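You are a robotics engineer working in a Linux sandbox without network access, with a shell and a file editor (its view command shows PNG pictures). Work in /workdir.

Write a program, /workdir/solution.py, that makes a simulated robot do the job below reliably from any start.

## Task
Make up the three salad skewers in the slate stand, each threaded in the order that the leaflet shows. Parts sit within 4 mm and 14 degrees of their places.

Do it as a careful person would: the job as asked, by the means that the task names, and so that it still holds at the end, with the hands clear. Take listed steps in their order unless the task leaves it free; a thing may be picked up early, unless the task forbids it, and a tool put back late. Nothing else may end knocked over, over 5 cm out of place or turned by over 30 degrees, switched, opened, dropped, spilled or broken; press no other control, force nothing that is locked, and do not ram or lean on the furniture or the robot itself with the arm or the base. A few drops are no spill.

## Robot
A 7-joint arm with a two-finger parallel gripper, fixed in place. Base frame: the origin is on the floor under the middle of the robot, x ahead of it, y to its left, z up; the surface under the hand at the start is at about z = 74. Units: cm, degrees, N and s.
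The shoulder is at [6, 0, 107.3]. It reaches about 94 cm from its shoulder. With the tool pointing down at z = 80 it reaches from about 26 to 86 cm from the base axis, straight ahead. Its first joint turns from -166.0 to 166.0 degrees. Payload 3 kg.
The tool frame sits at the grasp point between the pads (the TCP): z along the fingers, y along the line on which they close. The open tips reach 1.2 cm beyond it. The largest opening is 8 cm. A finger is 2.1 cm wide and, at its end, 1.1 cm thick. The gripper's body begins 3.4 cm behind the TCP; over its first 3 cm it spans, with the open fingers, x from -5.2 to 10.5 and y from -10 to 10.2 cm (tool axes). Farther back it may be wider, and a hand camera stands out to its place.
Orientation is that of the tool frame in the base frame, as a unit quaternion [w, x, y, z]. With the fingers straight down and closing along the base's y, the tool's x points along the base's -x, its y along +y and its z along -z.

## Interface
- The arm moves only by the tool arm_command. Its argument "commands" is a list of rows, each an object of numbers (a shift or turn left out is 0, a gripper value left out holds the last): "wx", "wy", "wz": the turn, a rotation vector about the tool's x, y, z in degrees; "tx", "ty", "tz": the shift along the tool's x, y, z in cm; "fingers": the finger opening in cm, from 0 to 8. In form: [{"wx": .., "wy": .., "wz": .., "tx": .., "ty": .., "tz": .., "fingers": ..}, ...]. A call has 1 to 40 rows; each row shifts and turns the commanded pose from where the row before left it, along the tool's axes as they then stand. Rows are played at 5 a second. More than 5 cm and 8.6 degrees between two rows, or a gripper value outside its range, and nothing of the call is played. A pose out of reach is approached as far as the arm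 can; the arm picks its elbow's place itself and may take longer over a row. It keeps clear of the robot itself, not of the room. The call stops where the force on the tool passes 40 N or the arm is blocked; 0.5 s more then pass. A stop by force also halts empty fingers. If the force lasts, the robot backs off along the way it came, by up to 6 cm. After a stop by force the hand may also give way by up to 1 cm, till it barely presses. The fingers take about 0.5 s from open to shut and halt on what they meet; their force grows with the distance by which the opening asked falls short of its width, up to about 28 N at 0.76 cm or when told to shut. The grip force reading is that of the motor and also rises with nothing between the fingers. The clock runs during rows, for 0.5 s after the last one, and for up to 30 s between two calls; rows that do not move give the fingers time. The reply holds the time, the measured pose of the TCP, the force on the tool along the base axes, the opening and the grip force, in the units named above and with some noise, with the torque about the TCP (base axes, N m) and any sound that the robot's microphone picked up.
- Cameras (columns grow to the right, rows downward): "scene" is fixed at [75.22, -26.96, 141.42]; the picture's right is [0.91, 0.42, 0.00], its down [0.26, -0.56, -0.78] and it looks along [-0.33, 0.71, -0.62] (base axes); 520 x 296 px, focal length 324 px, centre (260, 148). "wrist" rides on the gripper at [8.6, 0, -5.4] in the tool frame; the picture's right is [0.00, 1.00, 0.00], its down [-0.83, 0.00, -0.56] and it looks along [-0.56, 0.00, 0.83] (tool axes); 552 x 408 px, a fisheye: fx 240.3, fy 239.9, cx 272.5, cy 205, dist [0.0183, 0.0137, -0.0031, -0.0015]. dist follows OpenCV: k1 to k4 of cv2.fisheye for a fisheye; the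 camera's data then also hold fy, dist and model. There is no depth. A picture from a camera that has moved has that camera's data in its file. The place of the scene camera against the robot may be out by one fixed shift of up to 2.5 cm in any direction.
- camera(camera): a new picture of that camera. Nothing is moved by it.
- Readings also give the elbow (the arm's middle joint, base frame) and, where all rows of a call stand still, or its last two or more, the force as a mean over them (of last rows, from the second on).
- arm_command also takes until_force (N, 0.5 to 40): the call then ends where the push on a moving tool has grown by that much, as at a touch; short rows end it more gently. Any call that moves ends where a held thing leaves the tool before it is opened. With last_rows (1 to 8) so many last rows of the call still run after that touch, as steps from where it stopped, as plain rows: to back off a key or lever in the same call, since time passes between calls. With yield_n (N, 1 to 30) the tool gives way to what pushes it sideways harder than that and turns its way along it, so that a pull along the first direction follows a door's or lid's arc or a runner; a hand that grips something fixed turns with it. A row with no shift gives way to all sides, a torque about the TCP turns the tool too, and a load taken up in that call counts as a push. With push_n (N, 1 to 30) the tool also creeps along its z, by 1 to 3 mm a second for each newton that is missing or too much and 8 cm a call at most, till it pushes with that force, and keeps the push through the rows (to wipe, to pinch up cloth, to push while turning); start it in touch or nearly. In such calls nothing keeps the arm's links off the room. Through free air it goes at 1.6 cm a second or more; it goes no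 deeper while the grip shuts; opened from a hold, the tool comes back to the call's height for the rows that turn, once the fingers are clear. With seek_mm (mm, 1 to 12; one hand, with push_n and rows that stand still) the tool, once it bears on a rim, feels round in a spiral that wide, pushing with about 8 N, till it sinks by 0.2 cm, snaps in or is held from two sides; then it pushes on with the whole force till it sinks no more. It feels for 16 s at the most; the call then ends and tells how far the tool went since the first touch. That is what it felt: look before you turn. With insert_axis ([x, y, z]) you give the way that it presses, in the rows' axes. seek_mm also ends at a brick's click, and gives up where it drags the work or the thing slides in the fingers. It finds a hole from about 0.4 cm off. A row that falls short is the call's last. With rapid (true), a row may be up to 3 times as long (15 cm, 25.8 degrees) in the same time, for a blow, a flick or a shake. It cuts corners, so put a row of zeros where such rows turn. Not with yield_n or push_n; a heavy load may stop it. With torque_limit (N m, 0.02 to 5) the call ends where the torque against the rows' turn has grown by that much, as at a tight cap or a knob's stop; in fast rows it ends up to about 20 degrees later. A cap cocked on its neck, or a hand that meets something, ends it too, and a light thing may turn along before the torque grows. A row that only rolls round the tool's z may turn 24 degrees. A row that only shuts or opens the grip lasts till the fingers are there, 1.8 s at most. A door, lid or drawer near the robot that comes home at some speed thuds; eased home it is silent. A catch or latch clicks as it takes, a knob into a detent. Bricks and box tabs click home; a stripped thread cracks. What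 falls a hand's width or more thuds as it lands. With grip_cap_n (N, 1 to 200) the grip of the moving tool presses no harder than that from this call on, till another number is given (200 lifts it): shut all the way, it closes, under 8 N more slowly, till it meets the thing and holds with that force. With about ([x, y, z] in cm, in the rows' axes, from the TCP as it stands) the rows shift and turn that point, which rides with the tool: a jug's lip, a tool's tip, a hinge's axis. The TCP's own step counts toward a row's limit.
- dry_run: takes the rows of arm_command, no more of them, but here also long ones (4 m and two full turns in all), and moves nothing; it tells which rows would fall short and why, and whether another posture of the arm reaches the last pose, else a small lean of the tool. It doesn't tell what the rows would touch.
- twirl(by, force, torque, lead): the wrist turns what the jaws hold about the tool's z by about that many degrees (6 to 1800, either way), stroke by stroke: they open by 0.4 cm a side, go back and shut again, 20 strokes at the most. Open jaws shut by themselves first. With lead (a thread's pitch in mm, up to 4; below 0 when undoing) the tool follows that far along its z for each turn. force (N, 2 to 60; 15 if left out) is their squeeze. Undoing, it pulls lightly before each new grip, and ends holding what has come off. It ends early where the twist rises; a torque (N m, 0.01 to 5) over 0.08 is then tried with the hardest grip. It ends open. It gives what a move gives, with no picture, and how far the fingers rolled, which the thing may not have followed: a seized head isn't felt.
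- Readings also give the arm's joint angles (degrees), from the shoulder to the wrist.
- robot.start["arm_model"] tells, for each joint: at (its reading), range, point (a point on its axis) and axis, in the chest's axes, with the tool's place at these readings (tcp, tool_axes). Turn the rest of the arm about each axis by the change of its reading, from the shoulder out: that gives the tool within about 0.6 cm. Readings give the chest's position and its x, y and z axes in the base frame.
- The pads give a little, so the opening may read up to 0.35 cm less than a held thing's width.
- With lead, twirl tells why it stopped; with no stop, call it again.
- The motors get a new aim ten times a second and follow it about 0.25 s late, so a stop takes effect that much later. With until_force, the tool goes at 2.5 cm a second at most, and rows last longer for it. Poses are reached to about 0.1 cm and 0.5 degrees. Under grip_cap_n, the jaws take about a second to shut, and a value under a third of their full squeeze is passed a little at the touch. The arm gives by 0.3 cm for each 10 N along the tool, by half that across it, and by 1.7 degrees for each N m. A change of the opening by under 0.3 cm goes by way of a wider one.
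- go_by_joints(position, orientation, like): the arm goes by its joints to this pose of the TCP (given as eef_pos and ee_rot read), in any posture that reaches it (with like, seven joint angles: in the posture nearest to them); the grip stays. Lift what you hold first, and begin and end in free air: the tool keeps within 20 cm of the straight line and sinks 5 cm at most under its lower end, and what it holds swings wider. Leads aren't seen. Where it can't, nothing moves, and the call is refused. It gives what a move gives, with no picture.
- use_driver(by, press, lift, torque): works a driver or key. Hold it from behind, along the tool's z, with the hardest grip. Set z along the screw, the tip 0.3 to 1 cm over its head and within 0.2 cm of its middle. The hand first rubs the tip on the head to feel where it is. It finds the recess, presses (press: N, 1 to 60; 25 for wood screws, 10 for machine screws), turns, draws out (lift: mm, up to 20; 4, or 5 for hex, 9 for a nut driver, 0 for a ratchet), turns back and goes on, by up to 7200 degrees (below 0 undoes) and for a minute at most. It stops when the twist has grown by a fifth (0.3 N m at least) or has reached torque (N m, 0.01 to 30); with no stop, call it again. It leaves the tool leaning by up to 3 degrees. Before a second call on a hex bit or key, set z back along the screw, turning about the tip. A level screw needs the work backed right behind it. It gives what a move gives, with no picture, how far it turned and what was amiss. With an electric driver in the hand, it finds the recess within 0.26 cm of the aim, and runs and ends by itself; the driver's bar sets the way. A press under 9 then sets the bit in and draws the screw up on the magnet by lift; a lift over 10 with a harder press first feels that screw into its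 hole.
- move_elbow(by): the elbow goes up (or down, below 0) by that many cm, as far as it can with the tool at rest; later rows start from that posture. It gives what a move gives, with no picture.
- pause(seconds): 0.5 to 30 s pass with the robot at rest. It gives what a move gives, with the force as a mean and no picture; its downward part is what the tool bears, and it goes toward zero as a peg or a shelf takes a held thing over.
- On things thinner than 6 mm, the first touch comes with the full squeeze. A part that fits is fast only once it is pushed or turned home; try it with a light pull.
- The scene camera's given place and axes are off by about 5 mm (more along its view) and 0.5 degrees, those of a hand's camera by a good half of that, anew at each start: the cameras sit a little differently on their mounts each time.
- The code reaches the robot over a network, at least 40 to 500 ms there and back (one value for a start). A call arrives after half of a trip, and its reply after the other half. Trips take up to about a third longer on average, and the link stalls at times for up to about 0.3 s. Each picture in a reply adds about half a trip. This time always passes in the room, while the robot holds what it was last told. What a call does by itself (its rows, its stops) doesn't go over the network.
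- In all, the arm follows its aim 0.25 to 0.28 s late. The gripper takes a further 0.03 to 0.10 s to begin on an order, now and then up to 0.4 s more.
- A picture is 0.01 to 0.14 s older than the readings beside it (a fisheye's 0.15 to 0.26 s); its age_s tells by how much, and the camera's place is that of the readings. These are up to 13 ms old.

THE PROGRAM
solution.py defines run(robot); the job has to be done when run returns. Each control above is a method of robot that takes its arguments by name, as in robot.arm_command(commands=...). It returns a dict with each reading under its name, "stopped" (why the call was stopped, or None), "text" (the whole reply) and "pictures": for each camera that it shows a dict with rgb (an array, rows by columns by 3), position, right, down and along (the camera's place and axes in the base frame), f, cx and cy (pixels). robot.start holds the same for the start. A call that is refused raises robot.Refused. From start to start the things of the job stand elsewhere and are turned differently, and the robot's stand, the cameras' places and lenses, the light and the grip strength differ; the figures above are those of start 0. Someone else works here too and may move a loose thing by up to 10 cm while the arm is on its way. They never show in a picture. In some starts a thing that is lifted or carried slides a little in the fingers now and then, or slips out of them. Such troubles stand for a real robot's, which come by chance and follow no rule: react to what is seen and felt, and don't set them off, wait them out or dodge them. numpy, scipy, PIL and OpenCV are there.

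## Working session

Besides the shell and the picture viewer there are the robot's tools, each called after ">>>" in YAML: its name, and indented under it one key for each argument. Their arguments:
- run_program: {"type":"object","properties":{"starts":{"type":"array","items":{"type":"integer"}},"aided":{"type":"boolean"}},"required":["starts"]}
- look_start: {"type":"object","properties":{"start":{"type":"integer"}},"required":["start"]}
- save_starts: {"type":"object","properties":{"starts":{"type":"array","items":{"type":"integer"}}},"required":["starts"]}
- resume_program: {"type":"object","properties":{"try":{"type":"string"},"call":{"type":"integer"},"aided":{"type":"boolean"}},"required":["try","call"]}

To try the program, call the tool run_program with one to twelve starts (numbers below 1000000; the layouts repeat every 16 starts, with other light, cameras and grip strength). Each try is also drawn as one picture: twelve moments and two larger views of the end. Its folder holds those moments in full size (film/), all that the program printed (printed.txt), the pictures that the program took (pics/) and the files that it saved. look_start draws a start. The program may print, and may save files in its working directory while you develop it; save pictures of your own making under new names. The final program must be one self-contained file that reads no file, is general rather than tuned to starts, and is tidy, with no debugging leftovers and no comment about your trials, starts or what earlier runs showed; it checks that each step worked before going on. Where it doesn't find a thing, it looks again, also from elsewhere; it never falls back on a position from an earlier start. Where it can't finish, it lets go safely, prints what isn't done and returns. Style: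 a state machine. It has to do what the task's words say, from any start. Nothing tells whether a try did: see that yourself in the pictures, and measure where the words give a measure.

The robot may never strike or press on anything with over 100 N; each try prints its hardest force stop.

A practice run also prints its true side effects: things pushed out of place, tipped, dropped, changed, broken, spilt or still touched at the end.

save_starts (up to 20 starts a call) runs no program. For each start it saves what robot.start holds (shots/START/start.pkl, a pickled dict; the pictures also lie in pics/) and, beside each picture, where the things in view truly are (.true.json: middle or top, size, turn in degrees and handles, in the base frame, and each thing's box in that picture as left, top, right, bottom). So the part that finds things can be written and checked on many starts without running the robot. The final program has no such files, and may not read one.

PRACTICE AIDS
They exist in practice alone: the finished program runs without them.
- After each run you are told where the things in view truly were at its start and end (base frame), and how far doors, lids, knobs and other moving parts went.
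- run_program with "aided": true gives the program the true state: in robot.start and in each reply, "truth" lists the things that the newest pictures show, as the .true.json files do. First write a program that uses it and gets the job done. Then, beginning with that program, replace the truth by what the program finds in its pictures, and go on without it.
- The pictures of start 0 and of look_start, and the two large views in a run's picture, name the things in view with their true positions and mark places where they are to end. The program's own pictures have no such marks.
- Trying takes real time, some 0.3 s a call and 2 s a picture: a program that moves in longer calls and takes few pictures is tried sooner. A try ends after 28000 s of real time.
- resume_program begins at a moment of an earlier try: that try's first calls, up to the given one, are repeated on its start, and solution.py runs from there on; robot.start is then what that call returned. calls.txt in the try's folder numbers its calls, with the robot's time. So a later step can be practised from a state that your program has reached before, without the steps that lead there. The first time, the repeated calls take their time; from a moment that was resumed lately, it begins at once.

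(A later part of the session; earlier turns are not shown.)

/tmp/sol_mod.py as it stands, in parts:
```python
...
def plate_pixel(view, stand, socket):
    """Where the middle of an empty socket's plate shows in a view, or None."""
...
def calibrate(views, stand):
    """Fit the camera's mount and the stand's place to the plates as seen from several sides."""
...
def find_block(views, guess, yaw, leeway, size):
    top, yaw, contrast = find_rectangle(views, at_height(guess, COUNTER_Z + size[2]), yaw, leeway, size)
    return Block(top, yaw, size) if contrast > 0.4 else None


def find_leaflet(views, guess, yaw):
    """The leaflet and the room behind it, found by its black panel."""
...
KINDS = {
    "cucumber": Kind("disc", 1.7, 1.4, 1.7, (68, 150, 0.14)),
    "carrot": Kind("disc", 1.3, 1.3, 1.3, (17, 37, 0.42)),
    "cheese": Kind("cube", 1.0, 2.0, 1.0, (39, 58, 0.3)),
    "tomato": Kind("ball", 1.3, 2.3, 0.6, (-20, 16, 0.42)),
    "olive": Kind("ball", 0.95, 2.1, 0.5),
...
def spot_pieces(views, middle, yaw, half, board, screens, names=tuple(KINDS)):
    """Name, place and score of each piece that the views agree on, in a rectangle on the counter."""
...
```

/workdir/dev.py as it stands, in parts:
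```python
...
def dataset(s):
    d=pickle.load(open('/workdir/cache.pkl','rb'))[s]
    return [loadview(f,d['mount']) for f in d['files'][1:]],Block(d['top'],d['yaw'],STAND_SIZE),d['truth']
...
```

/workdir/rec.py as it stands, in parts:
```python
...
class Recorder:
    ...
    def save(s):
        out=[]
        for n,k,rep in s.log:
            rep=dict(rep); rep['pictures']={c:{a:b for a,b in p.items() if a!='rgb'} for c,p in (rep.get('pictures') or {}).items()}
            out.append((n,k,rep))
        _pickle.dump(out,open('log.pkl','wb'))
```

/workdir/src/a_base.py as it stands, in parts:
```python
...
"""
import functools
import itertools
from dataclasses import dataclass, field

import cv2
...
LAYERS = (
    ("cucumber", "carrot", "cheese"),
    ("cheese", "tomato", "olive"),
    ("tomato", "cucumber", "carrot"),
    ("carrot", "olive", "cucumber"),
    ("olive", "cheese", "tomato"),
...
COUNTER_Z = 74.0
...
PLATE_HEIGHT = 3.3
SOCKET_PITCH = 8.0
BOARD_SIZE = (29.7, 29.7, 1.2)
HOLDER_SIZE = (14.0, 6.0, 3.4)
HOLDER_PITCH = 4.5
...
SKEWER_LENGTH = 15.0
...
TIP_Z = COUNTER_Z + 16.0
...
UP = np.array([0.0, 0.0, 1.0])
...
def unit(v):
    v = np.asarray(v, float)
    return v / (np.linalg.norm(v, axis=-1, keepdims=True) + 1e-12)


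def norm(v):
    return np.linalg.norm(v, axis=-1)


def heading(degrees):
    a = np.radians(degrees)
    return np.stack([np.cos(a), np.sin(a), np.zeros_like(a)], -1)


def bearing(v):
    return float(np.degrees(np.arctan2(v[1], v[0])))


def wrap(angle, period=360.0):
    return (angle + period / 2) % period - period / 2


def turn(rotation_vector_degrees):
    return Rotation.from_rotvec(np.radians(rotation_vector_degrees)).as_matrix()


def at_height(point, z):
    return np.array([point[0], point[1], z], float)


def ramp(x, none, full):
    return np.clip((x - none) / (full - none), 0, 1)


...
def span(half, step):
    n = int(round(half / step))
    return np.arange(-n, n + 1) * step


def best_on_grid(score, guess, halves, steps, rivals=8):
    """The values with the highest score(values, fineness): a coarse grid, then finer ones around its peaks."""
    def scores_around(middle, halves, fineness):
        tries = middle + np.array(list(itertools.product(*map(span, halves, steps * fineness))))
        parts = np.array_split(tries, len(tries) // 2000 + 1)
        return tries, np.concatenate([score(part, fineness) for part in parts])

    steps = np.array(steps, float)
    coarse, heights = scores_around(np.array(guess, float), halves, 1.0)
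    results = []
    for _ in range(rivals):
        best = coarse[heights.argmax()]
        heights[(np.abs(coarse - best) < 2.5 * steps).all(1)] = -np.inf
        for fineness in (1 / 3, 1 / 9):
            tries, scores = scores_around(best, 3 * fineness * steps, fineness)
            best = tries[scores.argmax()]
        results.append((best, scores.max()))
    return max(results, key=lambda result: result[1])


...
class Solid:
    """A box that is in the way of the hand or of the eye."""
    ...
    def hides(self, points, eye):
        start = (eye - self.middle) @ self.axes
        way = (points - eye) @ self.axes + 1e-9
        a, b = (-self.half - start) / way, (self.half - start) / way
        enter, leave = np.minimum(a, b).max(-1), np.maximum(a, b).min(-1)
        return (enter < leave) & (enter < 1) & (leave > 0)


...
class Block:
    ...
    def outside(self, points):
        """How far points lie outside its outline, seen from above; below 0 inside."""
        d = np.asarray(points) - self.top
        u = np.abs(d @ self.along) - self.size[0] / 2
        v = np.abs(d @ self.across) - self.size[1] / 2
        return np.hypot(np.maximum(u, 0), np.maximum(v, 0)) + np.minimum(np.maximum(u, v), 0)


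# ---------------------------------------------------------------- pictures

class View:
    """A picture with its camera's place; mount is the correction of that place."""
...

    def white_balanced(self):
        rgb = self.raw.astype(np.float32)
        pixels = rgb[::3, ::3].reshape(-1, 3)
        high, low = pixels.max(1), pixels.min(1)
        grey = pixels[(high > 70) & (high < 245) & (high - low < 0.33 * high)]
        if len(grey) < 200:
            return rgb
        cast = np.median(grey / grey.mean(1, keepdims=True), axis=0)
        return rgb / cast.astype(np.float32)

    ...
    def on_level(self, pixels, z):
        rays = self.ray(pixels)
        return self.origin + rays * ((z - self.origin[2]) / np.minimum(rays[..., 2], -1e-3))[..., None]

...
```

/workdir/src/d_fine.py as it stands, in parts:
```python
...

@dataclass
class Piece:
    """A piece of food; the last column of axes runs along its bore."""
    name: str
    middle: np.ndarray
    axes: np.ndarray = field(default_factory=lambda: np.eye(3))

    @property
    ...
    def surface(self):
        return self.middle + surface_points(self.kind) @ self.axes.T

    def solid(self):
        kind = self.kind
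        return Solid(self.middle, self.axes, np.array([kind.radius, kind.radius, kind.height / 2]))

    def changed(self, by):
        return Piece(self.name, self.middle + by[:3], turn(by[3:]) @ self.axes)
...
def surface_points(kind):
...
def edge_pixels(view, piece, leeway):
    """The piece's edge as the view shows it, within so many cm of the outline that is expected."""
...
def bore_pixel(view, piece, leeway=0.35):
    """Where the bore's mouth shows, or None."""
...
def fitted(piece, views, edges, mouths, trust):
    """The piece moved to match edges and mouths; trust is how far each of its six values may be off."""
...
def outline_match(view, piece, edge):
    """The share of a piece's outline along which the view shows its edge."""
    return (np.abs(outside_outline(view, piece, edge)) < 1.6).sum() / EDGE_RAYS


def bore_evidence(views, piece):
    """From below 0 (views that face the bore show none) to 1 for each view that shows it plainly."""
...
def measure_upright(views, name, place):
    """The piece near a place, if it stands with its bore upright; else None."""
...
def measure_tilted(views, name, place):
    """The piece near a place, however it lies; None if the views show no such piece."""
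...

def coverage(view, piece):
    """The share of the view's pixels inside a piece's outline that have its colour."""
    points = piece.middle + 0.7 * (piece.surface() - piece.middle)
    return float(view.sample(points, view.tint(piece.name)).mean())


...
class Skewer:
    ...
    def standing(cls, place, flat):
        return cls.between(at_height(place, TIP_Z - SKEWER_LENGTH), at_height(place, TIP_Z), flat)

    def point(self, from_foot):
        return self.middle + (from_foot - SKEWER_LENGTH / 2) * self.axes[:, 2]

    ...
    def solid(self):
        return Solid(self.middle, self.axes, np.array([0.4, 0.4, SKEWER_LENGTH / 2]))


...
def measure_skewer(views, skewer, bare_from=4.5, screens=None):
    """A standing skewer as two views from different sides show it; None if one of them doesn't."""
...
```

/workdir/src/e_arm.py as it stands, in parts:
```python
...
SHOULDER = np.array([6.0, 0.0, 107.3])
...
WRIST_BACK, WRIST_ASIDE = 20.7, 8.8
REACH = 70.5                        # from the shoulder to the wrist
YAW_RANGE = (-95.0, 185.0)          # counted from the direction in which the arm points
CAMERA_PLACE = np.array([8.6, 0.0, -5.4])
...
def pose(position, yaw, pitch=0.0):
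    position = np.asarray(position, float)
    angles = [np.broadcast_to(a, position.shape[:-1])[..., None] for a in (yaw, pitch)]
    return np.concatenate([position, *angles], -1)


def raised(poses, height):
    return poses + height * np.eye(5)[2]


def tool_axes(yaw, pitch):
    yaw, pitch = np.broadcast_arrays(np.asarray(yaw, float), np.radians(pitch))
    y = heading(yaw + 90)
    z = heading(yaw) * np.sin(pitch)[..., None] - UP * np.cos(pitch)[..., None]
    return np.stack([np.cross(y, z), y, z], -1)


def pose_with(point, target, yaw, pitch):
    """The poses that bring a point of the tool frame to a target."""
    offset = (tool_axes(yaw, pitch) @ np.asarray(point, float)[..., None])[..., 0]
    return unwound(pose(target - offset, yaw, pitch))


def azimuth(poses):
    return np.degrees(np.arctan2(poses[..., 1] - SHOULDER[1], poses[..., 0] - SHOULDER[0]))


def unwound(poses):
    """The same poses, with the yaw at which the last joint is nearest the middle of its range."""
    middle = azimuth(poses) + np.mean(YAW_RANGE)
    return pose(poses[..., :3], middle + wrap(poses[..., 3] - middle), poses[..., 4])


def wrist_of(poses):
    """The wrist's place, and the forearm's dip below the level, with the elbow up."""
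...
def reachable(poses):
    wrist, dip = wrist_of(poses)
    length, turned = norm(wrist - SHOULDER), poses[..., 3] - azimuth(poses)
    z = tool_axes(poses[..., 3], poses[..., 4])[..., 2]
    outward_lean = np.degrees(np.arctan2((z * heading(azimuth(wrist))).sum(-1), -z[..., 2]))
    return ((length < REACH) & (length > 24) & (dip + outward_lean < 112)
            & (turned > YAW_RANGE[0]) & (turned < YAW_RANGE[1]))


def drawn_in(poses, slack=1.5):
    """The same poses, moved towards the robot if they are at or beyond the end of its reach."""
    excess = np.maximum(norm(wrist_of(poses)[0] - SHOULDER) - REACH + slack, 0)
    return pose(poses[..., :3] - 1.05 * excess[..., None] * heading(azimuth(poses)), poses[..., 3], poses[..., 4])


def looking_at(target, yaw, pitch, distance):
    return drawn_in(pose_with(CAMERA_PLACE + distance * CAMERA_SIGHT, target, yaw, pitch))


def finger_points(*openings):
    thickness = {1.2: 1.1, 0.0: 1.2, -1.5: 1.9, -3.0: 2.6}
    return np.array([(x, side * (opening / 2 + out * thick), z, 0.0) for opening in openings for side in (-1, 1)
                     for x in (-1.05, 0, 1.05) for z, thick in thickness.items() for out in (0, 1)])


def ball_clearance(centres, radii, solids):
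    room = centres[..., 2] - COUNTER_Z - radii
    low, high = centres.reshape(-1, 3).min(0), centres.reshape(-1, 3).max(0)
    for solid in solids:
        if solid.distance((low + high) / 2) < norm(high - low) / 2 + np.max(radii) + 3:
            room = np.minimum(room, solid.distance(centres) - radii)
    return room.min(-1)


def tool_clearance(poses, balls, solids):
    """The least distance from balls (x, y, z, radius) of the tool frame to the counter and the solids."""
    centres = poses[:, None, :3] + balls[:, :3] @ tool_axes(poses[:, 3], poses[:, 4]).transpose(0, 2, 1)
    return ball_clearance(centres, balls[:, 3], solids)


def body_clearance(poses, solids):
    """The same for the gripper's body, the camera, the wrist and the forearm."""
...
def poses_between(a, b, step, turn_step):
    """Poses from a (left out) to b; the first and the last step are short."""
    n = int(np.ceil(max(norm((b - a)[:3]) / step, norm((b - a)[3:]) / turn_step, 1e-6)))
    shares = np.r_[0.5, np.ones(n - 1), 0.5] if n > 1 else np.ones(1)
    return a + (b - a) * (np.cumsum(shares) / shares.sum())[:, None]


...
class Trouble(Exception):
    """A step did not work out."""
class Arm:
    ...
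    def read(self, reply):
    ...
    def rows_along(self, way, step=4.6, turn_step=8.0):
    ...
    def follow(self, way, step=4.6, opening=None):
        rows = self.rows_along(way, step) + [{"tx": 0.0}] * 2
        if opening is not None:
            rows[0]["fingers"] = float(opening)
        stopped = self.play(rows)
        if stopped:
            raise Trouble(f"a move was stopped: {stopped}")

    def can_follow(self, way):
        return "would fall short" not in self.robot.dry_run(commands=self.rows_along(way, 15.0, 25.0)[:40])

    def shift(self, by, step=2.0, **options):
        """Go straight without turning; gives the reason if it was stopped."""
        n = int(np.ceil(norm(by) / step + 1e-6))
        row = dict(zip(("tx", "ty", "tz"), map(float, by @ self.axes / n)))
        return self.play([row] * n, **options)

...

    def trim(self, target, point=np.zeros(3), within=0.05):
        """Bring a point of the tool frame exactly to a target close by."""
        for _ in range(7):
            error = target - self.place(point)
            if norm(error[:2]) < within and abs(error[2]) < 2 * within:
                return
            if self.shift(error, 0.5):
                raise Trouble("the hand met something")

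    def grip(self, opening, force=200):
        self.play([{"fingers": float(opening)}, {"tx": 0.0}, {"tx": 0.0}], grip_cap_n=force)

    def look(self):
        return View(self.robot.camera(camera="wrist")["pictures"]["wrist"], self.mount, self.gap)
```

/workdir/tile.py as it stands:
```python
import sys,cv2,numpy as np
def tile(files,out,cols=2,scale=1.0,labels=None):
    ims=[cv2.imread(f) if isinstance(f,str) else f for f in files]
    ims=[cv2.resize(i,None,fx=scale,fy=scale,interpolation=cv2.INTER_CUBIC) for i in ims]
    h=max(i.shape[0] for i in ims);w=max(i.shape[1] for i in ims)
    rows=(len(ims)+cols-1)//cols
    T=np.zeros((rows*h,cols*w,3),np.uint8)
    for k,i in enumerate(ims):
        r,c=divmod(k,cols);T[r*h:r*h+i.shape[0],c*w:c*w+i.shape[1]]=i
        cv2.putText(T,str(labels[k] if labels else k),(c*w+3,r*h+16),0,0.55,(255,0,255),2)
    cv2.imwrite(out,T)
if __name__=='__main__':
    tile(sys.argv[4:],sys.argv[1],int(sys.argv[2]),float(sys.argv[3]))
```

```bash
cd /workdir && python3 - <<'EOF'
import re
p='src/a_base.py'; s=open(p).read()
s=s.replace("import functools\nimport itertools\nfrom dataclasses import dataclass, field\n","import copy\nimport functools\nimport itertools\nfrom dataclasses import dataclass, field, replace\n")
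s=s.replace('''    def white_balanced(self):''','''    def relative_to(self, origin, axes):
        """The same picture, with the camera's place given in another frame."""
        view = copy.copy(self)
        view.origin, view.axes = (self.origin - origin) @ axes, axes.T @ self.axes
        return view

    def white_balanced(self):''')
s=s.replace('''def best_on_grid(''','''def combinations(*values):
    """One array for each list of values; together they run through all combinations."""
    return [a.ravel() for a in np.meshgrid(*values, indexing="ij")]


def best_on_grid(''')
s=s.replace("tries = middle + np.array(list(itertools.product(*map(span, halves, steps * fineness))))","tries = middle + np.stack(combinations(*map(span, halves, steps * fineness)), -1)")
open(p,'w').write(s)

p='src/d_fine.py'; s=open(p).read()
s=s.replace('''@dataclass
class Piece:
    """A piece of food; the last column of axes runs along its bore."""
    name: str
    middle: np.ndarray
    axes: np.ndarray = field(default_factory=lambda: np.eye(3))
''','''@dataclass(eq=False)
class Piece:
    """A piece of food; the last column of axes runs along its bore."""
    name: str
    middle: np.ndarray
    axes: np.ndarray = field(default_factory=lambda: np.eye(3))
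    doubt: float = 0.0
''')
s=s.replace('''    def solid(self):
        kind = self.kind
        return Solid(self.middle, self.axes, np.array([kind.radius, kind.radius, kind.height / 2]))

    def changed''','''    def width(self, direction):
        return np.ptp(self.surface() @ direction)

    def solid(self):
        kind = self.kind
        return Solid(self.middle, self.axes, np.array([kind.radius, kind.radius, kind.height / 2]))

    def distance(self, points):
        q = (points - self.middle) @ self.axes
        radius = norm(surface_points(self.kind)[:, :2]).max()
        d = np.stack([norm(q[..., :2]) - radius, np.abs(q[..., 2]) - self.kind.height / 2], -1)
        return norm(np.maximum(d, 0)) + np.minimum(d.max(-1), 0)

    def balls(self):
        return np.r_[self.middle, norm(surface_points(self.kind)).max()][None]

    def changed''')
s=s.replace('''@dataclass
class Skewer:''','''@dataclass(eq=False)
class Skewer:''')
s=s.replace('''        return Solid(self.middle, self.axes, np.array([0.4, 0.4, SKEWER_LENGTH / 2]))
''','''        return Solid(self.middle, self.axes, np.array([0.3, 0.3, SKEWER_LENGTH / 2]))

    def balls(self):
        return np.array([np.r_[self.point(length), 0.7] for length in np.arange(0.5, SKEWER_LENGTH)])
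''')
s=s.replace('''def coverage(view, piece):''','''def measure_held(view, piece):
    """A held piece as a view in the tool's frame shows it; None if it isn't near where it was."""
    for leeway in (0.6, 0.3):
        edge = edge_pixels(view, piece, leeway)
        found, _ = fitted(piece, [view], [edge], [bore_pixel(view, piece, leeway)], (0.1, 0.1, 0.04, 1, 2, 2))
        piece = found
    return piece if coverage(view, piece) > 0.4 else None


def coverage(view, piece):''')
open(p,'w').write(s)

p='src/e_arm.py'; s=open(p).read()
s=s.replace('''def drawn_in(poses, slack=1.5):
    """The same poses, moved towards the robot if they are at or beyond the end of its reach."""
    excess = np.maximum(norm(wrist_of(poses)[0] - SHOULDER) - REACH + slack, 0)
''','''def within_reach(poses, slack=1.5):
    """The same poses, moved in or out if they are at or beyond an end of the arm's reach."""
    length = norm(wrist_of(poses)[0] - SHOULDER)
    excess = length - np.clip(length, NEAREST + slack, REACH - slack)
''').replace("drawn_in(","within_reach(").replace("REACH = 70.5                        # from the shoulder to the wrist","NEAREST, REACH = 24.0, 70.5         # from the shoulder to the wrist").replace("(length > 24)","(length > NEAREST)")
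s=s.replace('''    def trim(self''','''    def in_world(self, thing):
        return replace(thing, middle=self.place(thing.middle), axes=self.axes @ thing.axes)

    def in_hand(self, thing):
        """A thing in the tool frame, centred between the fingers."""
        middle = (thing.middle - self.position) @ self.axes
        return replace(thing, middle=middle * [1, 0, 1], axes=self.axes.T @ thing.axes)

    def trim(self''')
s=s.replace('''def ball_clearance(centres, radii, solids):
    room = centres[..., 2] - COUNTER_Z - radii
''','''def ball_clearance(centres, radii, solids, floor=COUNTER_Z):
    room = centres[..., 2] - floor - radii
''').replace('''def tool_clearance(poses, balls, solids):
    """The least distance from balls (x, y, z, radius) of the tool frame to the counter and the solids."""''','''def tool_clearance(poses, balls, solids, floor=COUNTER_Z):
    """The least distance from balls (x, y, z, radius) of the tool frame to the floor and the solids."""''').replace("return ball_clearance(centres, balls[:, 3], solids)","return ball_clearance(centres, balls[:, 3], solids, floor)")
open(p,'w').write(s)
EOF
cat > src/f_plan.py <<'EOF'


# ---------------------------------------------------------------- what is known of the counter

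class Scene:
    def __init__(self):
        self.stand = self.board = self.holder = self.leaflet = None
        self.spare = []                     # skewers in the holder
        self.planted = [None] * 3           # skewers in the stand, from the left
        self.stacks = [[], [], []]          # the pieces on each of them
        self.loose = []                     # pieces that lie about

    def socket(self, index):
        return self.stand.point((index - 1) * SOCKET_PITCH)

    def seat(self, index, name):
        """Where the next piece comes to rest on a skewer."""
        length = HANDLE_LENGTH + sum(piece.kind.height for piece in self.stacks[index]) + KINDS[name].height / 2
        return Piece(name, self.planted[index].point(length), turn(self.stand.yaw * UP))

    def screens(self):
        """What can hide a piece that lies about."""
        blocks = [block.solid(0.3) for block in (self.stand, self.holder) if block]
        stacked = [piece.solid() for stack in self.stacks for piece in stack]
        return blocks + stacked + ([self.leaflet] if self.leaflet else [])

    def things(self, without=None):
        """All that stands on the counter but the board."""
        rods = [skewer.solid() for skewer in self.spare + self.planted if skewer and skewer is not without]
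        return self.screens() + rods + [piece for piece in self.loose if piece is not without]

    def solids(self, without=None):
        return self.things(without) + ([self.board.solid(np.array([0.25, 0.25, 0.0]))] if self.board else [])

    def spot(self, views, middle, half):
        found = spot_pieces(views, middle, self.stand.yaw, half, self.board, self.screens())
        return [Piece(name, place, doubt=1 - score) for name, place, score in found]


# ---------------------------------------------------------------- plans

YAWS = np.arange(0, 360, 15.0)
PITCH_RANGE = (-50.0, 30.0)         # in which the fingertips reach the counter before the body does
THREADING_PITCH = (-26.0, 6.0)      # at which the camera sees both the held piece's bore and the rod
RIGHTS_ITSELF = 14.0                # a piece that is set down leaning by no more than this


def route(here, goal, solids, load):
    """Up, across and down, as low as is clear; None if there is no such way."""
    for z in np.arange(max(here[2], goal[2]), 114, 2.0):
        a, b = (raised(p, z - p[2]) for p in (here, goal))
        if norm((a - b)[:2]) < 20:
            way = [within_reach(a, 0), within_reach(b, 0)]
        else:
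            way = [within_reach(a, 0), *within_reach(np.array([a, (a + b) / 2, b]), 5), within_reach(b, 0)]
        path = np.vstack([way[0], *(poses_between(p, q, 1.5, 6) for p, q in zip(way, way[1:]))])
        if min(body_clearance(path, solids).min(), tool_clearance(path, load, solids).min()) > 1.2:
            return [p for p, q in zip(way + [goal], [here] + way) if norm(p - q) > 0.01] or [goal]
    return None


def strain(poses, here, solids):
    """The cost of poses for long turns, tight room and a stretched arm; infinite where they are no good."""
    room = body_clearance(poses, solids)
    stretch = norm(wrist_of(poses)[0] - SHOULDER) - REACH
    cost = np.abs(poses[:, 3] - here[3]) / 200 + 2 * ramp(room, 2.0, 0.3) + ramp(stretch, -3, 0)
    return np.where(reachable(poses) & (room > 0.3), cost, np.inf)


def ranked(poses, costs, count=8):
    """The indices of the cheapest poses that differ from each other."""
    costs, best = costs.copy(), []
    while len(best) < count and len(costs) and np.isfinite(costs.min()):
        best.append(costs.argmin())
        costs[norm((poses - poses[best[-1]]) / [3, 3, 3, 10, 4]) < 1] = np.inf
    return best


def upright_pitch(axis):
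    """The pitch at which a line with this direction in the tool frame is upright."""
    return wrap(np.degrees(np.arctan2(axis[..., 0], axis[..., 2])), 180)


def lookouts(scene, here, target, taken):
    """Poses for a close look at a target, best first, from other sides than the views taken."""
    poses = np.vstack([looking_at(target, YAWS, pitch, distance)
                       for pitch, distance in ((20, 15), (5, 13), (-10, 15), (0, 26))])
    axes = tool_axes(poses[:, 3], poses[:, 4])
    eyes = poses[:, :3] + axes @ CAMERA_PLACE
    sight = unit(target - eyes)
    steepness = 0.78 if len(taken) < 2 else 0.62
    cost = strain(poses, here, scene.solids()) + norm(target - eyes) / 4 + 10 * np.abs(sight[:, 2] + steepness)
    if taken:
        sides = np.array([bearing(target - view.origin) for view in taken])
        apart = np.abs(wrap(np.degrees(np.arctan2(sight[:, 1], sight[:, 0]))[:, None] - sides)).min(1)
        cost += np.abs(apart - 90) / 20
    hidden = [any(screen.hides(target - 0.7 * UP, eye) for screen in scene.screens()) for eye in eyes]
    clear = (tool_clearance(poses, finger_points(8), scene.solids()) > 1.5) & (body_clearance(poses, scene.solids()) > 1.5)
    cost[~clear | ((axes[..., 0] * sight).sum(1) < -0.76)] = np.inf
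    return poses[ranked(poses, cost + 10 * np.array(hidden))]


@dataclass
class Grasp:
    pose: np.ndarray
    opening: float
    put_pitch: float        # at which the piece is set down first; NaN if it can go straight to its skewer


def fingertip_drop(pitch):
    """How far the fingertips reach below the TCP."""
    return 1.2 * np.cos(np.radians(pitch)) + 1.05 * np.abs(np.sin(np.radians(pitch)))


def grasp_yaws(piece):
    if piece.kind.shape == "cube":
        level = piece.axes[:, np.abs(piece.axes[2]).argmin()]
        return bearing(level) + np.arange(0, 360, 90.0)
    if piece.tilt < 8:
        return YAWS
    return bearing(piece.bore) + (YAWS if piece.kind.shape == "ball" else np.arange(0, 360, 90.0))


def grasps(scene, here, piece):
    """Ways to take a piece, best first: to thread it, to set it upright, or only to get it into the open."""
    things, solids = scene.things(without=piece), scene.solids(without=piece)
    pitch, x, z = combinations(np.arange(PITCH_RANGE[0], PITCH_RANGE[1] + 1, 5.0), span(0.4, 0.2), np.arange(0, 1.01, 0.1))
    place = np.stack([x, 0 * x, z], -1)
    rows = []
    for yaw, play in itertools.product(grasp_yaws(piece), (1.2, 0.6)):
        bore = piece.bore @ tool_axes(yaw, pitch)
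        upright = upright_pitch(bore)
        put = np.clip(upright, *PITCH_RANGE)
        lean = np.hypot(upright - put, np.degrees(np.arcsin(bore[:, 1])))
        rights = lean < RIGHTS_ITSELF
        direct = (piece.tilt < 8) & (pitch > THREADING_PITCH[0]) & (pitch < THREADING_PITCH[1])
        fall = fingertip_drop(put) + 0.1 - piece.kind.height / 2 + (tool_axes(yaw, put)[:, 2] * place).sum(1)
        cost = np.where(direct, np.abs(pitch + 5) / 15,
                        np.where(rights, 8 + lean / 3 + 8 * np.maximum(fall, 0), 24 + np.abs(pitch) / 15))
        cost += 2 * z + 2 * np.abs(x) + (1.2 - play) * 2
        width = piece.width(heading(yaw + 90))
        if piece.kind.shape != "ball" and width > 2 * piece.kind.radius + 0.2:
            continue
        poses = pose_with(place, piece.middle, yaw, pitch)
        free = reachable(poses) & (poses[:, 2] - fingertip_drop(pitch) > piece.surface()[:, 2].min() - 0.1)
        if not free.any():
            continue
        fingers = finger_points(width, width + play)
        free[free] = tool_clearance(poses[free], fingers, solids) > 0.12
        if free.any():
            aside = tool_clearance(poses[free], fingers, things, floor=0.0)
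            cost = cost[free] + 5 * ramp(aside, 1.0, 0.1) + strain(poses[free], here, solids)
            put = np.where(direct, np.nan, np.where(rights, put, pitch))[free]
            rows.append(np.c_[poses[free], np.full(len(put), width + play), put, cost])
    rows = np.vstack(rows or [np.zeros((0, 8))])
    return [Grasp(row[:5], row[5], row[6]) for row in rows[ranked(rows[:, :5], rows[:, 7])]]


def resting_poses(scene, here, held, pitch):
    """Poses that set a held piece down on an open part of the board, best first."""
    u, v, yaw = combinations(span(10, 2.5), span(10, 2.5), YAWS)
    spots = scene.board.point(u[:, None], v[:, None])
    depth = -(held.surface() @ tool_axes(0.0, pitch)[2]).min()
    poses = pose_with(held.middle, spots, yaw, pitch)
    poses[:, 2] = scene.board.top[2] + max(depth, fingertip_drop(pitch) + 0.05)
    room = ball_clearance(spots[:, None] + UP, 0.0, scene.things(), floor=0.0)
    cost = (strain(poses, here, scene.solids()) + 6 * ramp(room, 7, 2) + ramp(scene.board.outside(spots), -8, -4)
            + np.abs(norm((spots - SHOULDER)[:, :2]) - 55) / 6)
    cost[tool_clearance(poses, finger_points(2, 6), scene.things(), floor=0.0) < 1.0] = np.inf
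    return poses[ranked(poses, cost)]
EOF
sed -i 's/^HANDLE_TOP_Z = .*/HANDLE_LENGTH = 4.0/; s/^TIP_Z = .*/TIP_Z = COUNTER_Z + 16.0            # of a skewer in the holder or in the stand/' src/a_base.py
cat > src/g_job.py <<'EOF'


# ---------------------------------------------------------------- the job

FOOD_GRIP = 10                      # N
TOUCH = 2.5                         # N
MOST_TROUBLES = 8                   # on the way to one skewer or piece
STAND_LOOKS = ((-80, 0, 25.5), (-40, -30, 25), (0, -25, 25), (70, -10, 25), (130, 0, 25.5))    # yaw, pitch, distance
SURVEY_LOOKS = ((-19, 0, 97, 70, 0), (-22, 4, 97, 0, 0), (-14, -3, 97, 0, 0), (0, 8, 100, 0, -10),
                (16, -2, 100, 0, 0), (18, 12, 100, 0, -10), (34, 10, 100, 0, -10), (34, -4, 100, 0, 0),
                (46, 4, 100, 0, -10))                           # along and across the stand, z, yaw, pitch
ROD_IN_VIEW = np.array([1.5, 0.0, 4.5])                         # a tip's place in the tool frame for a look


class Job:
    """A state machine: each state is a method that gives the next state, or raises Trouble."""

    def __init__(self, robot):
        self.robot = robot
        self.arm = Arm(robot)
        self.scene = Scene()
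        self.socket = 0             # that is worked on
        self.target = None          # the piece to take
        self.held = None            # a piece or a skewer, in the tool frame
        self.put_pitch = 0.0
        self.troubles = 0

    def run(self):
        state = self.find_stand
        while state:
            try:
                state = state()
            except (Trouble, self.robot.Refused) as trouble:
                print(f"{state.__name__}: {trouble}")
                self.troubles += 1
                state = self.recover

    # ------------------------------------------------------------ moving and looking

    def go(self, goals, above=0.0, openings=None):
        """Go to the first of these poses that the arm can reach, or stop above it; gives its index."""
        arm = self.arm
        for index, goal in enumerate(goals):
            opening = None if openings is None else openings[index]
            load = finger_points(arm.gap, opening or arm.gap)
            if self.held:
                load = np.vstack([load, self.held.balls()])
            way = route(arm.pose, raised(goal, above), self.scene.solids(), load)
            if way and arm.can_follow(way + [goal]):
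                arm.follow(way, opening=opening)
                return index
        raise Trouble("no free way for the arm")

    def look_from(self, goals):
        self.go(goals, openings=None if self.held else [8.0] * len(goals))
        return self.arm.look()

    def free_poses(self, poses, extra_cost=0.0):
        return poses[ranked(poses, strain(poses, self.arm.pose, self.scene.solids()) + extra_cost)]

    def look_at_rod(self, skewer, row_yaw, bare_from, pitches=(0, -15, 15)):
        """Measure a standing skewer, first along its row and then across; gives it and the last view."""
        views, screens = [], []
        for sides in ((35, 145, 215, 325), (90, 270)):
            yaw, pitch = combinations(row_yaw + np.array(sides), np.array(pitches, float))
            poses = within_reach(pose_with(ROD_IN_VIEW, skewer.tip, yaw, pitch))
            shortfall = norm((poses - pose_with(ROD_IN_VIEW, skewer.tip, yaw, pitch))[:, :3])
            outward = np.abs(wrap(yaw - azimuth(poses))) / 100
            views.append(self.look_from(self.free_poses(poses, np.abs(pitch) / 15 + shortfall + outward)))
            stacked = [piece.solid() for stack in self.scene.stacks for piece in stack]
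            screens.append(stacked + ([self.arm.in_world(self.held).solid()] if self.held else []))
        return measure_skewer(views, skewer, bare_from, screens), views[-1]

    def lower(self, depth, step):
        """Go down till the hand touches something; gives how far it went."""
        z = self.arm.position[2]
        self.arm.shift(-depth * UP, step, until_force=TOUCH)
        return z - self.arm.position[2]

    def lift(self, height):
        self.arm.follow([raised(self.arm.pose, height)], step=1.5)

    def let_go(self, opening, height):
        self.arm.grip(opening, FOOD_GRIP)
        self.held = None
        self.lift(height)

    # ------------------------------------------------------------ states: finding the things

    def wide_views(self):
        yield self.arm.look()
        yield View(self.robot.camera(camera="scene")["pictures"]["scene"])
        for yaw in (45, 70, 20, 95, -5):
            yield self.look_from([pose(at_height(45 * heading(yaw), 105), yaw)])

    def find_stand(self):
        z = COUNTER_Z + PLATE_HEIGHT
        stand = next(filter(None, (find_stand(view, z) for view in self.wide_views())), None)
        if not stand:
            raise Trouble("the stand doesn't show")
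        front = stand.yaw + 90 + 5 * self.troubles
        views = [self.look_from([looking_at(stand.top, front, 0, 30)])]
        stand = find_stand(views[0], z) or stand
        for yaw, pitch, distance in STAND_LOOKS:
            views.append(self.look_from([looking_at(stand.top, front + yaw, pitch, distance)]))
        result = calibrate(views, stand)
        if not result:
            raise Trouble("the stand's sockets don't show plainly")
        self.arm.mount, self.scene.stand = result
        return self.survey

    def survey(self):
        scene, stand = self.scene, self.scene.stand
        front = stand.yaw + 90 + 5 * self.troubles
        views = [self.look_from([within_reach(unwound(pose(at_height(stand.point(u, v), z), front + yaw, pitch)))])
                 for u, v, z, yaw, pitch in SURVEY_LOOKS]
        if not scene.holder:
            scene.holder = find_block(views[:4], stand.point(-23, 5), stand.yaw + 90, (14, 14, 90), HOLDER_SIZE)
            if scene.holder:
                scene.spare = [Skewer.standing(scene.holder.point(k * HOLDER_PITCH), scene.holder.along)
                               for k in (-1, 0, 1)]
        scene.leaflet = find_leaflet(views[1:2] + views[3:6], stand.point(9, 29), stand.yaw) or scene.leaflet
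        scene.board = find_block(views[2:], stand.point(33, 4), stand.yaw, (13, 13, 30), BOARD_SIZE) or scene.board
        if not (scene.holder and scene.leaflet and scene.board):
            raise Trouble("the holder, the leaflet or the board doesn't show")
        scene.loose = scene.spot(views, stand.point(15, 13), (50, 29))
        return self.choose

    def choose(self):
        scene = self.scene
        if None in scene.planted:
            self.socket = scene.planted.index(None)
            return self.take_skewer
        heights = [len(stack) for stack in scene.stacks]
        if min(heights) == len(LAYERS):
            return self.finish
        self.socket = heights.index(min(heights))
        name = LAYERS[min(heights)][self.socket]
        candidates = [piece for piece in scene.loose if piece.name == name]
        if not candidates:
            raise Trouble(f"no {name} is in sight")
        self.target = min(candidates, key=lambda piece: piece.doubt)
        return self.find_piece

    # ------------------------------------------------------------ states: a skewer

    def take_skewer(self):
        arm, scene = self.arm, self.scene
        if not scene.spare:
            raise Trouble("the holder is empty")
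        guess = min(scene.spare, key=lambda skewer: norm(skewer.tip - SHOULDER))
        skewer, _ = self.look_at_rod(guess, scene.holder.yaw, HANDLE_LENGTH + 0.5)
        if not skewer:
            raise Trouble("no skewer shows in the holder")
        yaw, pitch = combinations(scene.holder.yaw + np.array([0, 180]), np.arange(-35, 11, 5.0))
        poses = pose_with(np.zeros(3), skewer.point(SKEWER_LENGTH - 1.5), yaw, pitch)
        poses = self.free_poses(poses, np.abs(pitch) / 10)
        goal = poses[self.go(poses, above=4.0, openings=[2.0] * len(poses))]
        arm.trim(raised(goal, 4.0)[:3], within=0.1)
        if self.lower(arm.position[2] - goal[2], 0.5) < 3.6:
            raise Trouble("the hand met something over the holder")
        arm.trim(goal[:3])
        arm.grip(0.0)
        if not 0.08 < arm.gap < 0.6:
            raise Trouble("the fingers missed the skewer")
        self.held = arm.in_hand(skewer)
        scene.spare.remove(guess)
        self.lift(5.0)
        return self.plant_skewer

    def plant_skewer(self):
        arm, scene = self.arm, self.scene
        socket, stand = scene.socket(self.socket), scene.stand
        poses = pose_with(self.held.foot, socket, stand.yaw + np.array([0, 180]), upright_pitch(self.held.axes[:, 2]))
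        self.go(self.free_poses(poses), above=6.0)
        view = arm.look()
        pixel = plate_pixel(view, stand, self.socket)
        if pixel is None or norm(view.on_level(pixel, socket[2]) - socket) > 0.3:
            raise Trouble("the socket isn't where it was")
        depth = socket[2] - (TIP_Z - SKEWER_LENGTH)
        for offset in 0.15 * np.array([0, 1, -1, 2, -2, 3, -3, 4, -4, 5, -5]):
            arm.trim(socket + 0.8 * UP + offset * stand.along, self.held.foot)
            sunk = self.lower(0.8 + depth, 0.2) - 0.8
            LOG("plant", offset, sunk)
            if sunk > depth - 0.6:
                self.let_go(2.5, 4.5)
                return self.check_skewer
            self.lift(sunk + 0.8)
        raise Trouble("the handle doesn't find its socket")

    def check_skewer(self):
        scene = self.scene
        scene.planted[self.socket] = Skewer.standing(scene.socket(self.socket), scene.stand.along)
        skewer, _ = self.look_at_rod(scene.planted[self.socket], scene.stand.yaw, HANDLE_LENGTH + 0.5)
        scene.planted[self.socket] = skewer
        if not skewer:
            raise Trouble("the skewer doesn't stand in its socket")
        self.troubles = 0
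        return self.choose

    # ------------------------------------------------------------ states: a piece

    def find_piece(self):
        scene, guess = self.scene, self.target
        guess.doubt += 1
        views = []
        for count in (2, 4):
            while len(views) < count:
                views.append(self.look_from(lookouts(scene, self.arm.pose, guess.middle, views)))
            seen = scene.spot(views, guess.middle, (12, 12))
            near = [piece for piece in seen if piece.name == guess.name and norm(piece.middle - guess.middle) < 2]
            piece = near and measure_upright(views, guess.name, near[0].middle)
            if piece or not near:
                break
        else:
            piece = measure_tilted(views, guess.name, near[0].middle)
        for other in seen:
            known = [old for old in scene.loose if old.name == other.name and norm(old.middle - other.middle) < 1.5]
            if not known and other.doubt < 0.4:
                scene.loose.append(other)
        if not near:
            scene.loose.remove(guess)
            LOG("gone", guess.name, guess.middle)
            return self.choose
        if not piece:
            raise Trouble(f"can't tell how the {guess.name} lies")
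        guess.middle, guess.axes = piece.middle, piece.axes
        LOG("piece", guess.name, guess.middle, guess.tilt, len(views), bore_evidence(views, piece))
        return self.take_piece

    def take_piece(self):
        arm, scene, piece = self.arm, self.scene, self.target
        options = grasps(scene, arm.pose, piece)
        grasp = options[self.go([g.pose for g in options], above=4.0, openings=[g.opening for g in options])]
        LOG("grasp", grasp.pose, grasp.opening, grasp.put_pitch)
        view = arm.look()
        if outline_match(view, piece, edge_pixels(view, piece, 0.35)) < 0.3:
            raise Trouble(f"the {piece.name} has moved")
        arm.trim(raised(grasp.pose, 4.0)[:3], within=0.08)
        depth = arm.position[2] - grasp.pose[2]
        if self.lower(depth, 0.4) < depth - 0.3:
            raise Trouble(f"the fingers met something beside the {piece.name}")
        held = arm.in_hand(piece)
        arm.grip(0.0, FOOD_GRIP)
        if abs(arm.gap + 0.1 - held.width(np.eye(3)[1])) > 0.4:
            arm.grip(grasp.opening, FOOD_GRIP)
            raise Trouble(f"the fingers missed the {piece.name}")
        self.held, self.put_pitch = held, grasp.put_pitch
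        scene.loose.remove(piece)
        self.lift(3.0)
        return self.thread if np.isnan(grasp.put_pitch) else self.set_down

    def set_down(self):
        arm, scene = self.arm, self.scene
        poses = resting_poses(scene, arm.pose, self.held, self.put_pitch)
        goal = poses[self.go(poses, above=3.0)]
        LOG("put", goal)
        depth = arm.position[2] - goal[2]
        if self.lower(depth, 0.25) < depth - 0.7:
            raise Trouble("the board isn't clear there")
        self.target = arm.in_world(self.held)
        scene.loose.append(self.target)
        self.let_go(arm.gap + 1.5, 4.0)
        if self.target.doubt > MOST_TROUBLES:
            raise Trouble(f"the {self.target.name} won't stand upright")
        return self.find_piece

    def thread(self):
        arm, scene, socket = self.arm, self.scene, self.socket
        name, height = self.held.name, self.held.kind.height
        bare_from = HANDLE_LENGTH + 0.3 + sum(piece.kind.height for piece in scene.stacks[socket])
        self.put_pitch = upright_pitch(self.held.axes[:, 2])
        skewer, view = self.look_at_rod(scene.planted[socket], scene.stand.yaw, bare_from, [self.put_pitch])
        held = measure_held(view.relative_to(arm.position, arm.axes), self.held)
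        if not skewer or not held:
            raise Trouble(f"the rod or the held {name} doesn't show")
        LOG("rod", skewer.tip - scene.socket(socket), "held", self.held.middle, held.middle - self.held.middle,
            np.degrees(Rotation.from_matrix(held.axes @ self.held.axes.T).as_rotvec()))
        scene.planted[socket], self.held = skewer, held
        down = -arm.in_world(held).bore @ arm.axes
        mouth = held.middle + down * height / 2
        arm.follow([pose_with(mouth, skewer.tip + 0.8 * UP, arm.pose[3], upright_pitch(down))], step=1.0)
        for offset in 0.2 * np.array([0, 1, -1, 2, -2]):
            arm.trim(skewer.tip + 0.8 * UP + offset * heading(arm.pose[3]), mouth)
            sunk = self.lower(0.8 + height + 1.2, 0.15) - 0.8
            LOG("thread", offset, sunk, arm.force)
            if sunk > height:
                self.let_go(arm.gap + 2.0, 5.5)
                self.target = held
                return self.check_piece
            self.lift(sunk + 0.8)
        raise Trouble(f"the tip doesn't find the bore of the {name}")

    def check_piece(self):
        scene = self.scene
        seat = scene.seat(self.socket, self.target.name)
        share = coverage(self.arm.look(), seat)
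        LOG("check", share)
        if share < 0.5:
            raise Trouble(f"the {seat.name} isn't on its skewer")
        scene.stacks[self.socket].append(seat)
        self.troubles = 0
        return self.choose

    # ------------------------------------------------------------ states: troubles and the end

    def recover(self):
        if self.troubles > MOST_TROUBLES:
            return self.finish
        if self.held and self.arm.gap < 0.05:
            self.held = None
        if self.arm.position[2] < TIP_Z + 4:
            self.lift(4.0)
        if isinstance(self.held, Skewer):
            return self.plant_skewer
        if self.held:
            return self.set_down
        if not self.scene.stand:
            return self.find_stand
        return self.survey if self.troubles % 2 == 0 or not self.scene.loose else self.choose

    def finish(self):
        self.arm.play(self.arm.rows_along([raised(self.arm.pose, 104 - self.arm.pose[2])]))
        print("stacks", [[piece.name for piece in stack] for stack in self.scene.stacks])
        return None


def run(robot):
    Job(robot).run()
EOF
cat > dbg.py <<'EOF'


np.set_printoptions(precision=2,suppress=True,linewidth=200)
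_lines=[]; _rec=[None]
def LOG(*a):
    r=_rec[0]
    _lines.append('[%d p%d] '%(len(r.log)-1,sum(l[0]=='camera' for l in r.log))+' '.join('%.2f'%x if isinstance(x,float) else str(x) for x in a))
_print=print
def print(*a):
    LOG('!!',*a); _print('[%d]'%(len(_rec[0].log)-1),*[str(x)[:150] for x in a])
def run(robot):
    import traceback
    robot=Recorder(robot); _rec[0]=robot
    job=Job(robot)
    try: job.run()
    except Exception: _print(traceback.format_exc()[-1500:])
    open('dbg.txt','w').write('\n'.join(_lines)+'\n'); robot.save()
    sc=job.scene
    _pickle.dump(dict(mount=job.arm.mount,blocks=[b and (b.top,b.yaw) for b in (sc.stand,sc.board,sc.holder)]),open('meta.pkl','wb'))
EOF
cat > t13.py <<'EOF'
from dev import *
import time
for s in map(int,sys.argv[1:]) if len(sys.argv)>1 else range(16):
    V,st,T=dataset(s); sc=Scene(); sc.stand=st
    views=[V[i] for i in (8,7,6,9,10,11,12,13,14)]
    sc.holder=find_block(views[:4], st.point(-23, 5), st.yaw + 90, (14, 14, 90), HOLDER_SIZE)
    sc.leaflet=find_leaflet(views[1:2] + views[3:6], st.point(9, 29), st.yaw)
    sc.board=find_block(views[2:], st.point(33, 4), st.yaw, (13, 13, 30), BOARD_SIZE)
    K=np.array([t['centre'] for t in T if 'skewer' in t['name']])
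    sc.loose=sc.spot(views,st.point(15,13),(50,29))
    sc.planted=[Skewer.standing(sc.socket(k),st.along) for k in range(3)]
    print(s,'holder',(sc.holder.top-K.mean(0))[:2],len(sc.loose),'r',norm((K-SHOULDER)[:,:2]))
    here=pose([40,40,95],45,0); out=[]; t0=time.time()
    for p in sc.loose:
        m=[t for t in T if p.name in t['name'] and norm(np.array(t['centre'])-p.middle)<1.3]
        if not m and p.doubt>0.4: continue
        if m:
            t=m[0]; p.middle=np.array(t['centre']); p.axes=turn(t['yaw']*UP)@turn([t['tilt'],0,0])
        else: p.middle[2]+=p.kind.height/2-1
        G=grasps(sc,here,p); L=lookouts(sc,here,p.middle,[])
        if not G: out.append(f'NONE {p.name} {p.middle} {p.tilt}'); continue
        g=G[0]
        if not np.isnan(g.put_pitch) or abs(g.pose[4]+5)>6 or len(L)<3:
            c=(p.middle-g.pose[:3])@tool_axes(*g.pose[3:])
            R=''
            if not np.isnan(g.put_pitch):
                h=replace(p,middle=c,axes=tool_axes(*g.pose[3:]).T@p.axes); R=resting_poses(sc,g.pose,h,g.put_pitch)[:1]
            out.append(f'{p.name} t{p.tilt:.0f} {g.pose} c{c[[0,2]]} put{g.put_pitch:.0f} {R} L{len(L)}')
    print('   '+'\n   '.join(out),'%.1fs'%(time.time()-t0))
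    pickle.dump(sc,open(f'/tmp/scene{s}.pkl','wb'))
EOF
python3 t13.py
```

```text
Still running in the background as job /tmp/bash_jobs.1000/147295499c81 (pid 2809)./tmp/sol_mod.py:1128: RuntimeWarning: invalid value encountered in arcsin
  lean = np.hypot(upright - put, np.degrees(np.arcsin(bore[:, 1])))
```

```bash
cat /tmp/bash_jobs.1000/147295499c81/stdout; ps aux | grep t13 | head; ls /tmp/scene*.pkl; free -m
```

```text
agent     2943  0.0  0.0   4320  2680 ?        S    09:45   0:00 grep t13
/tmp/scene0.pkl
/tmp/scene1.pkl
/tmp/scene10.pkl
/tmp/scene11.pkl
/tmp/scene2.pkl
/tmp/scene3.pkl
/tmp/scene4.pkl
/tmp/scene5.pkl
/tmp/scene6.pkl
/tmp/scene7.pkl
/tmp/scene8.pkl
/tmp/scene9.pkl
               total        used        free      shared  buff/cache   available
Mem:            3987         635        3268          13         302        3351
Swap:              0           0           0
```

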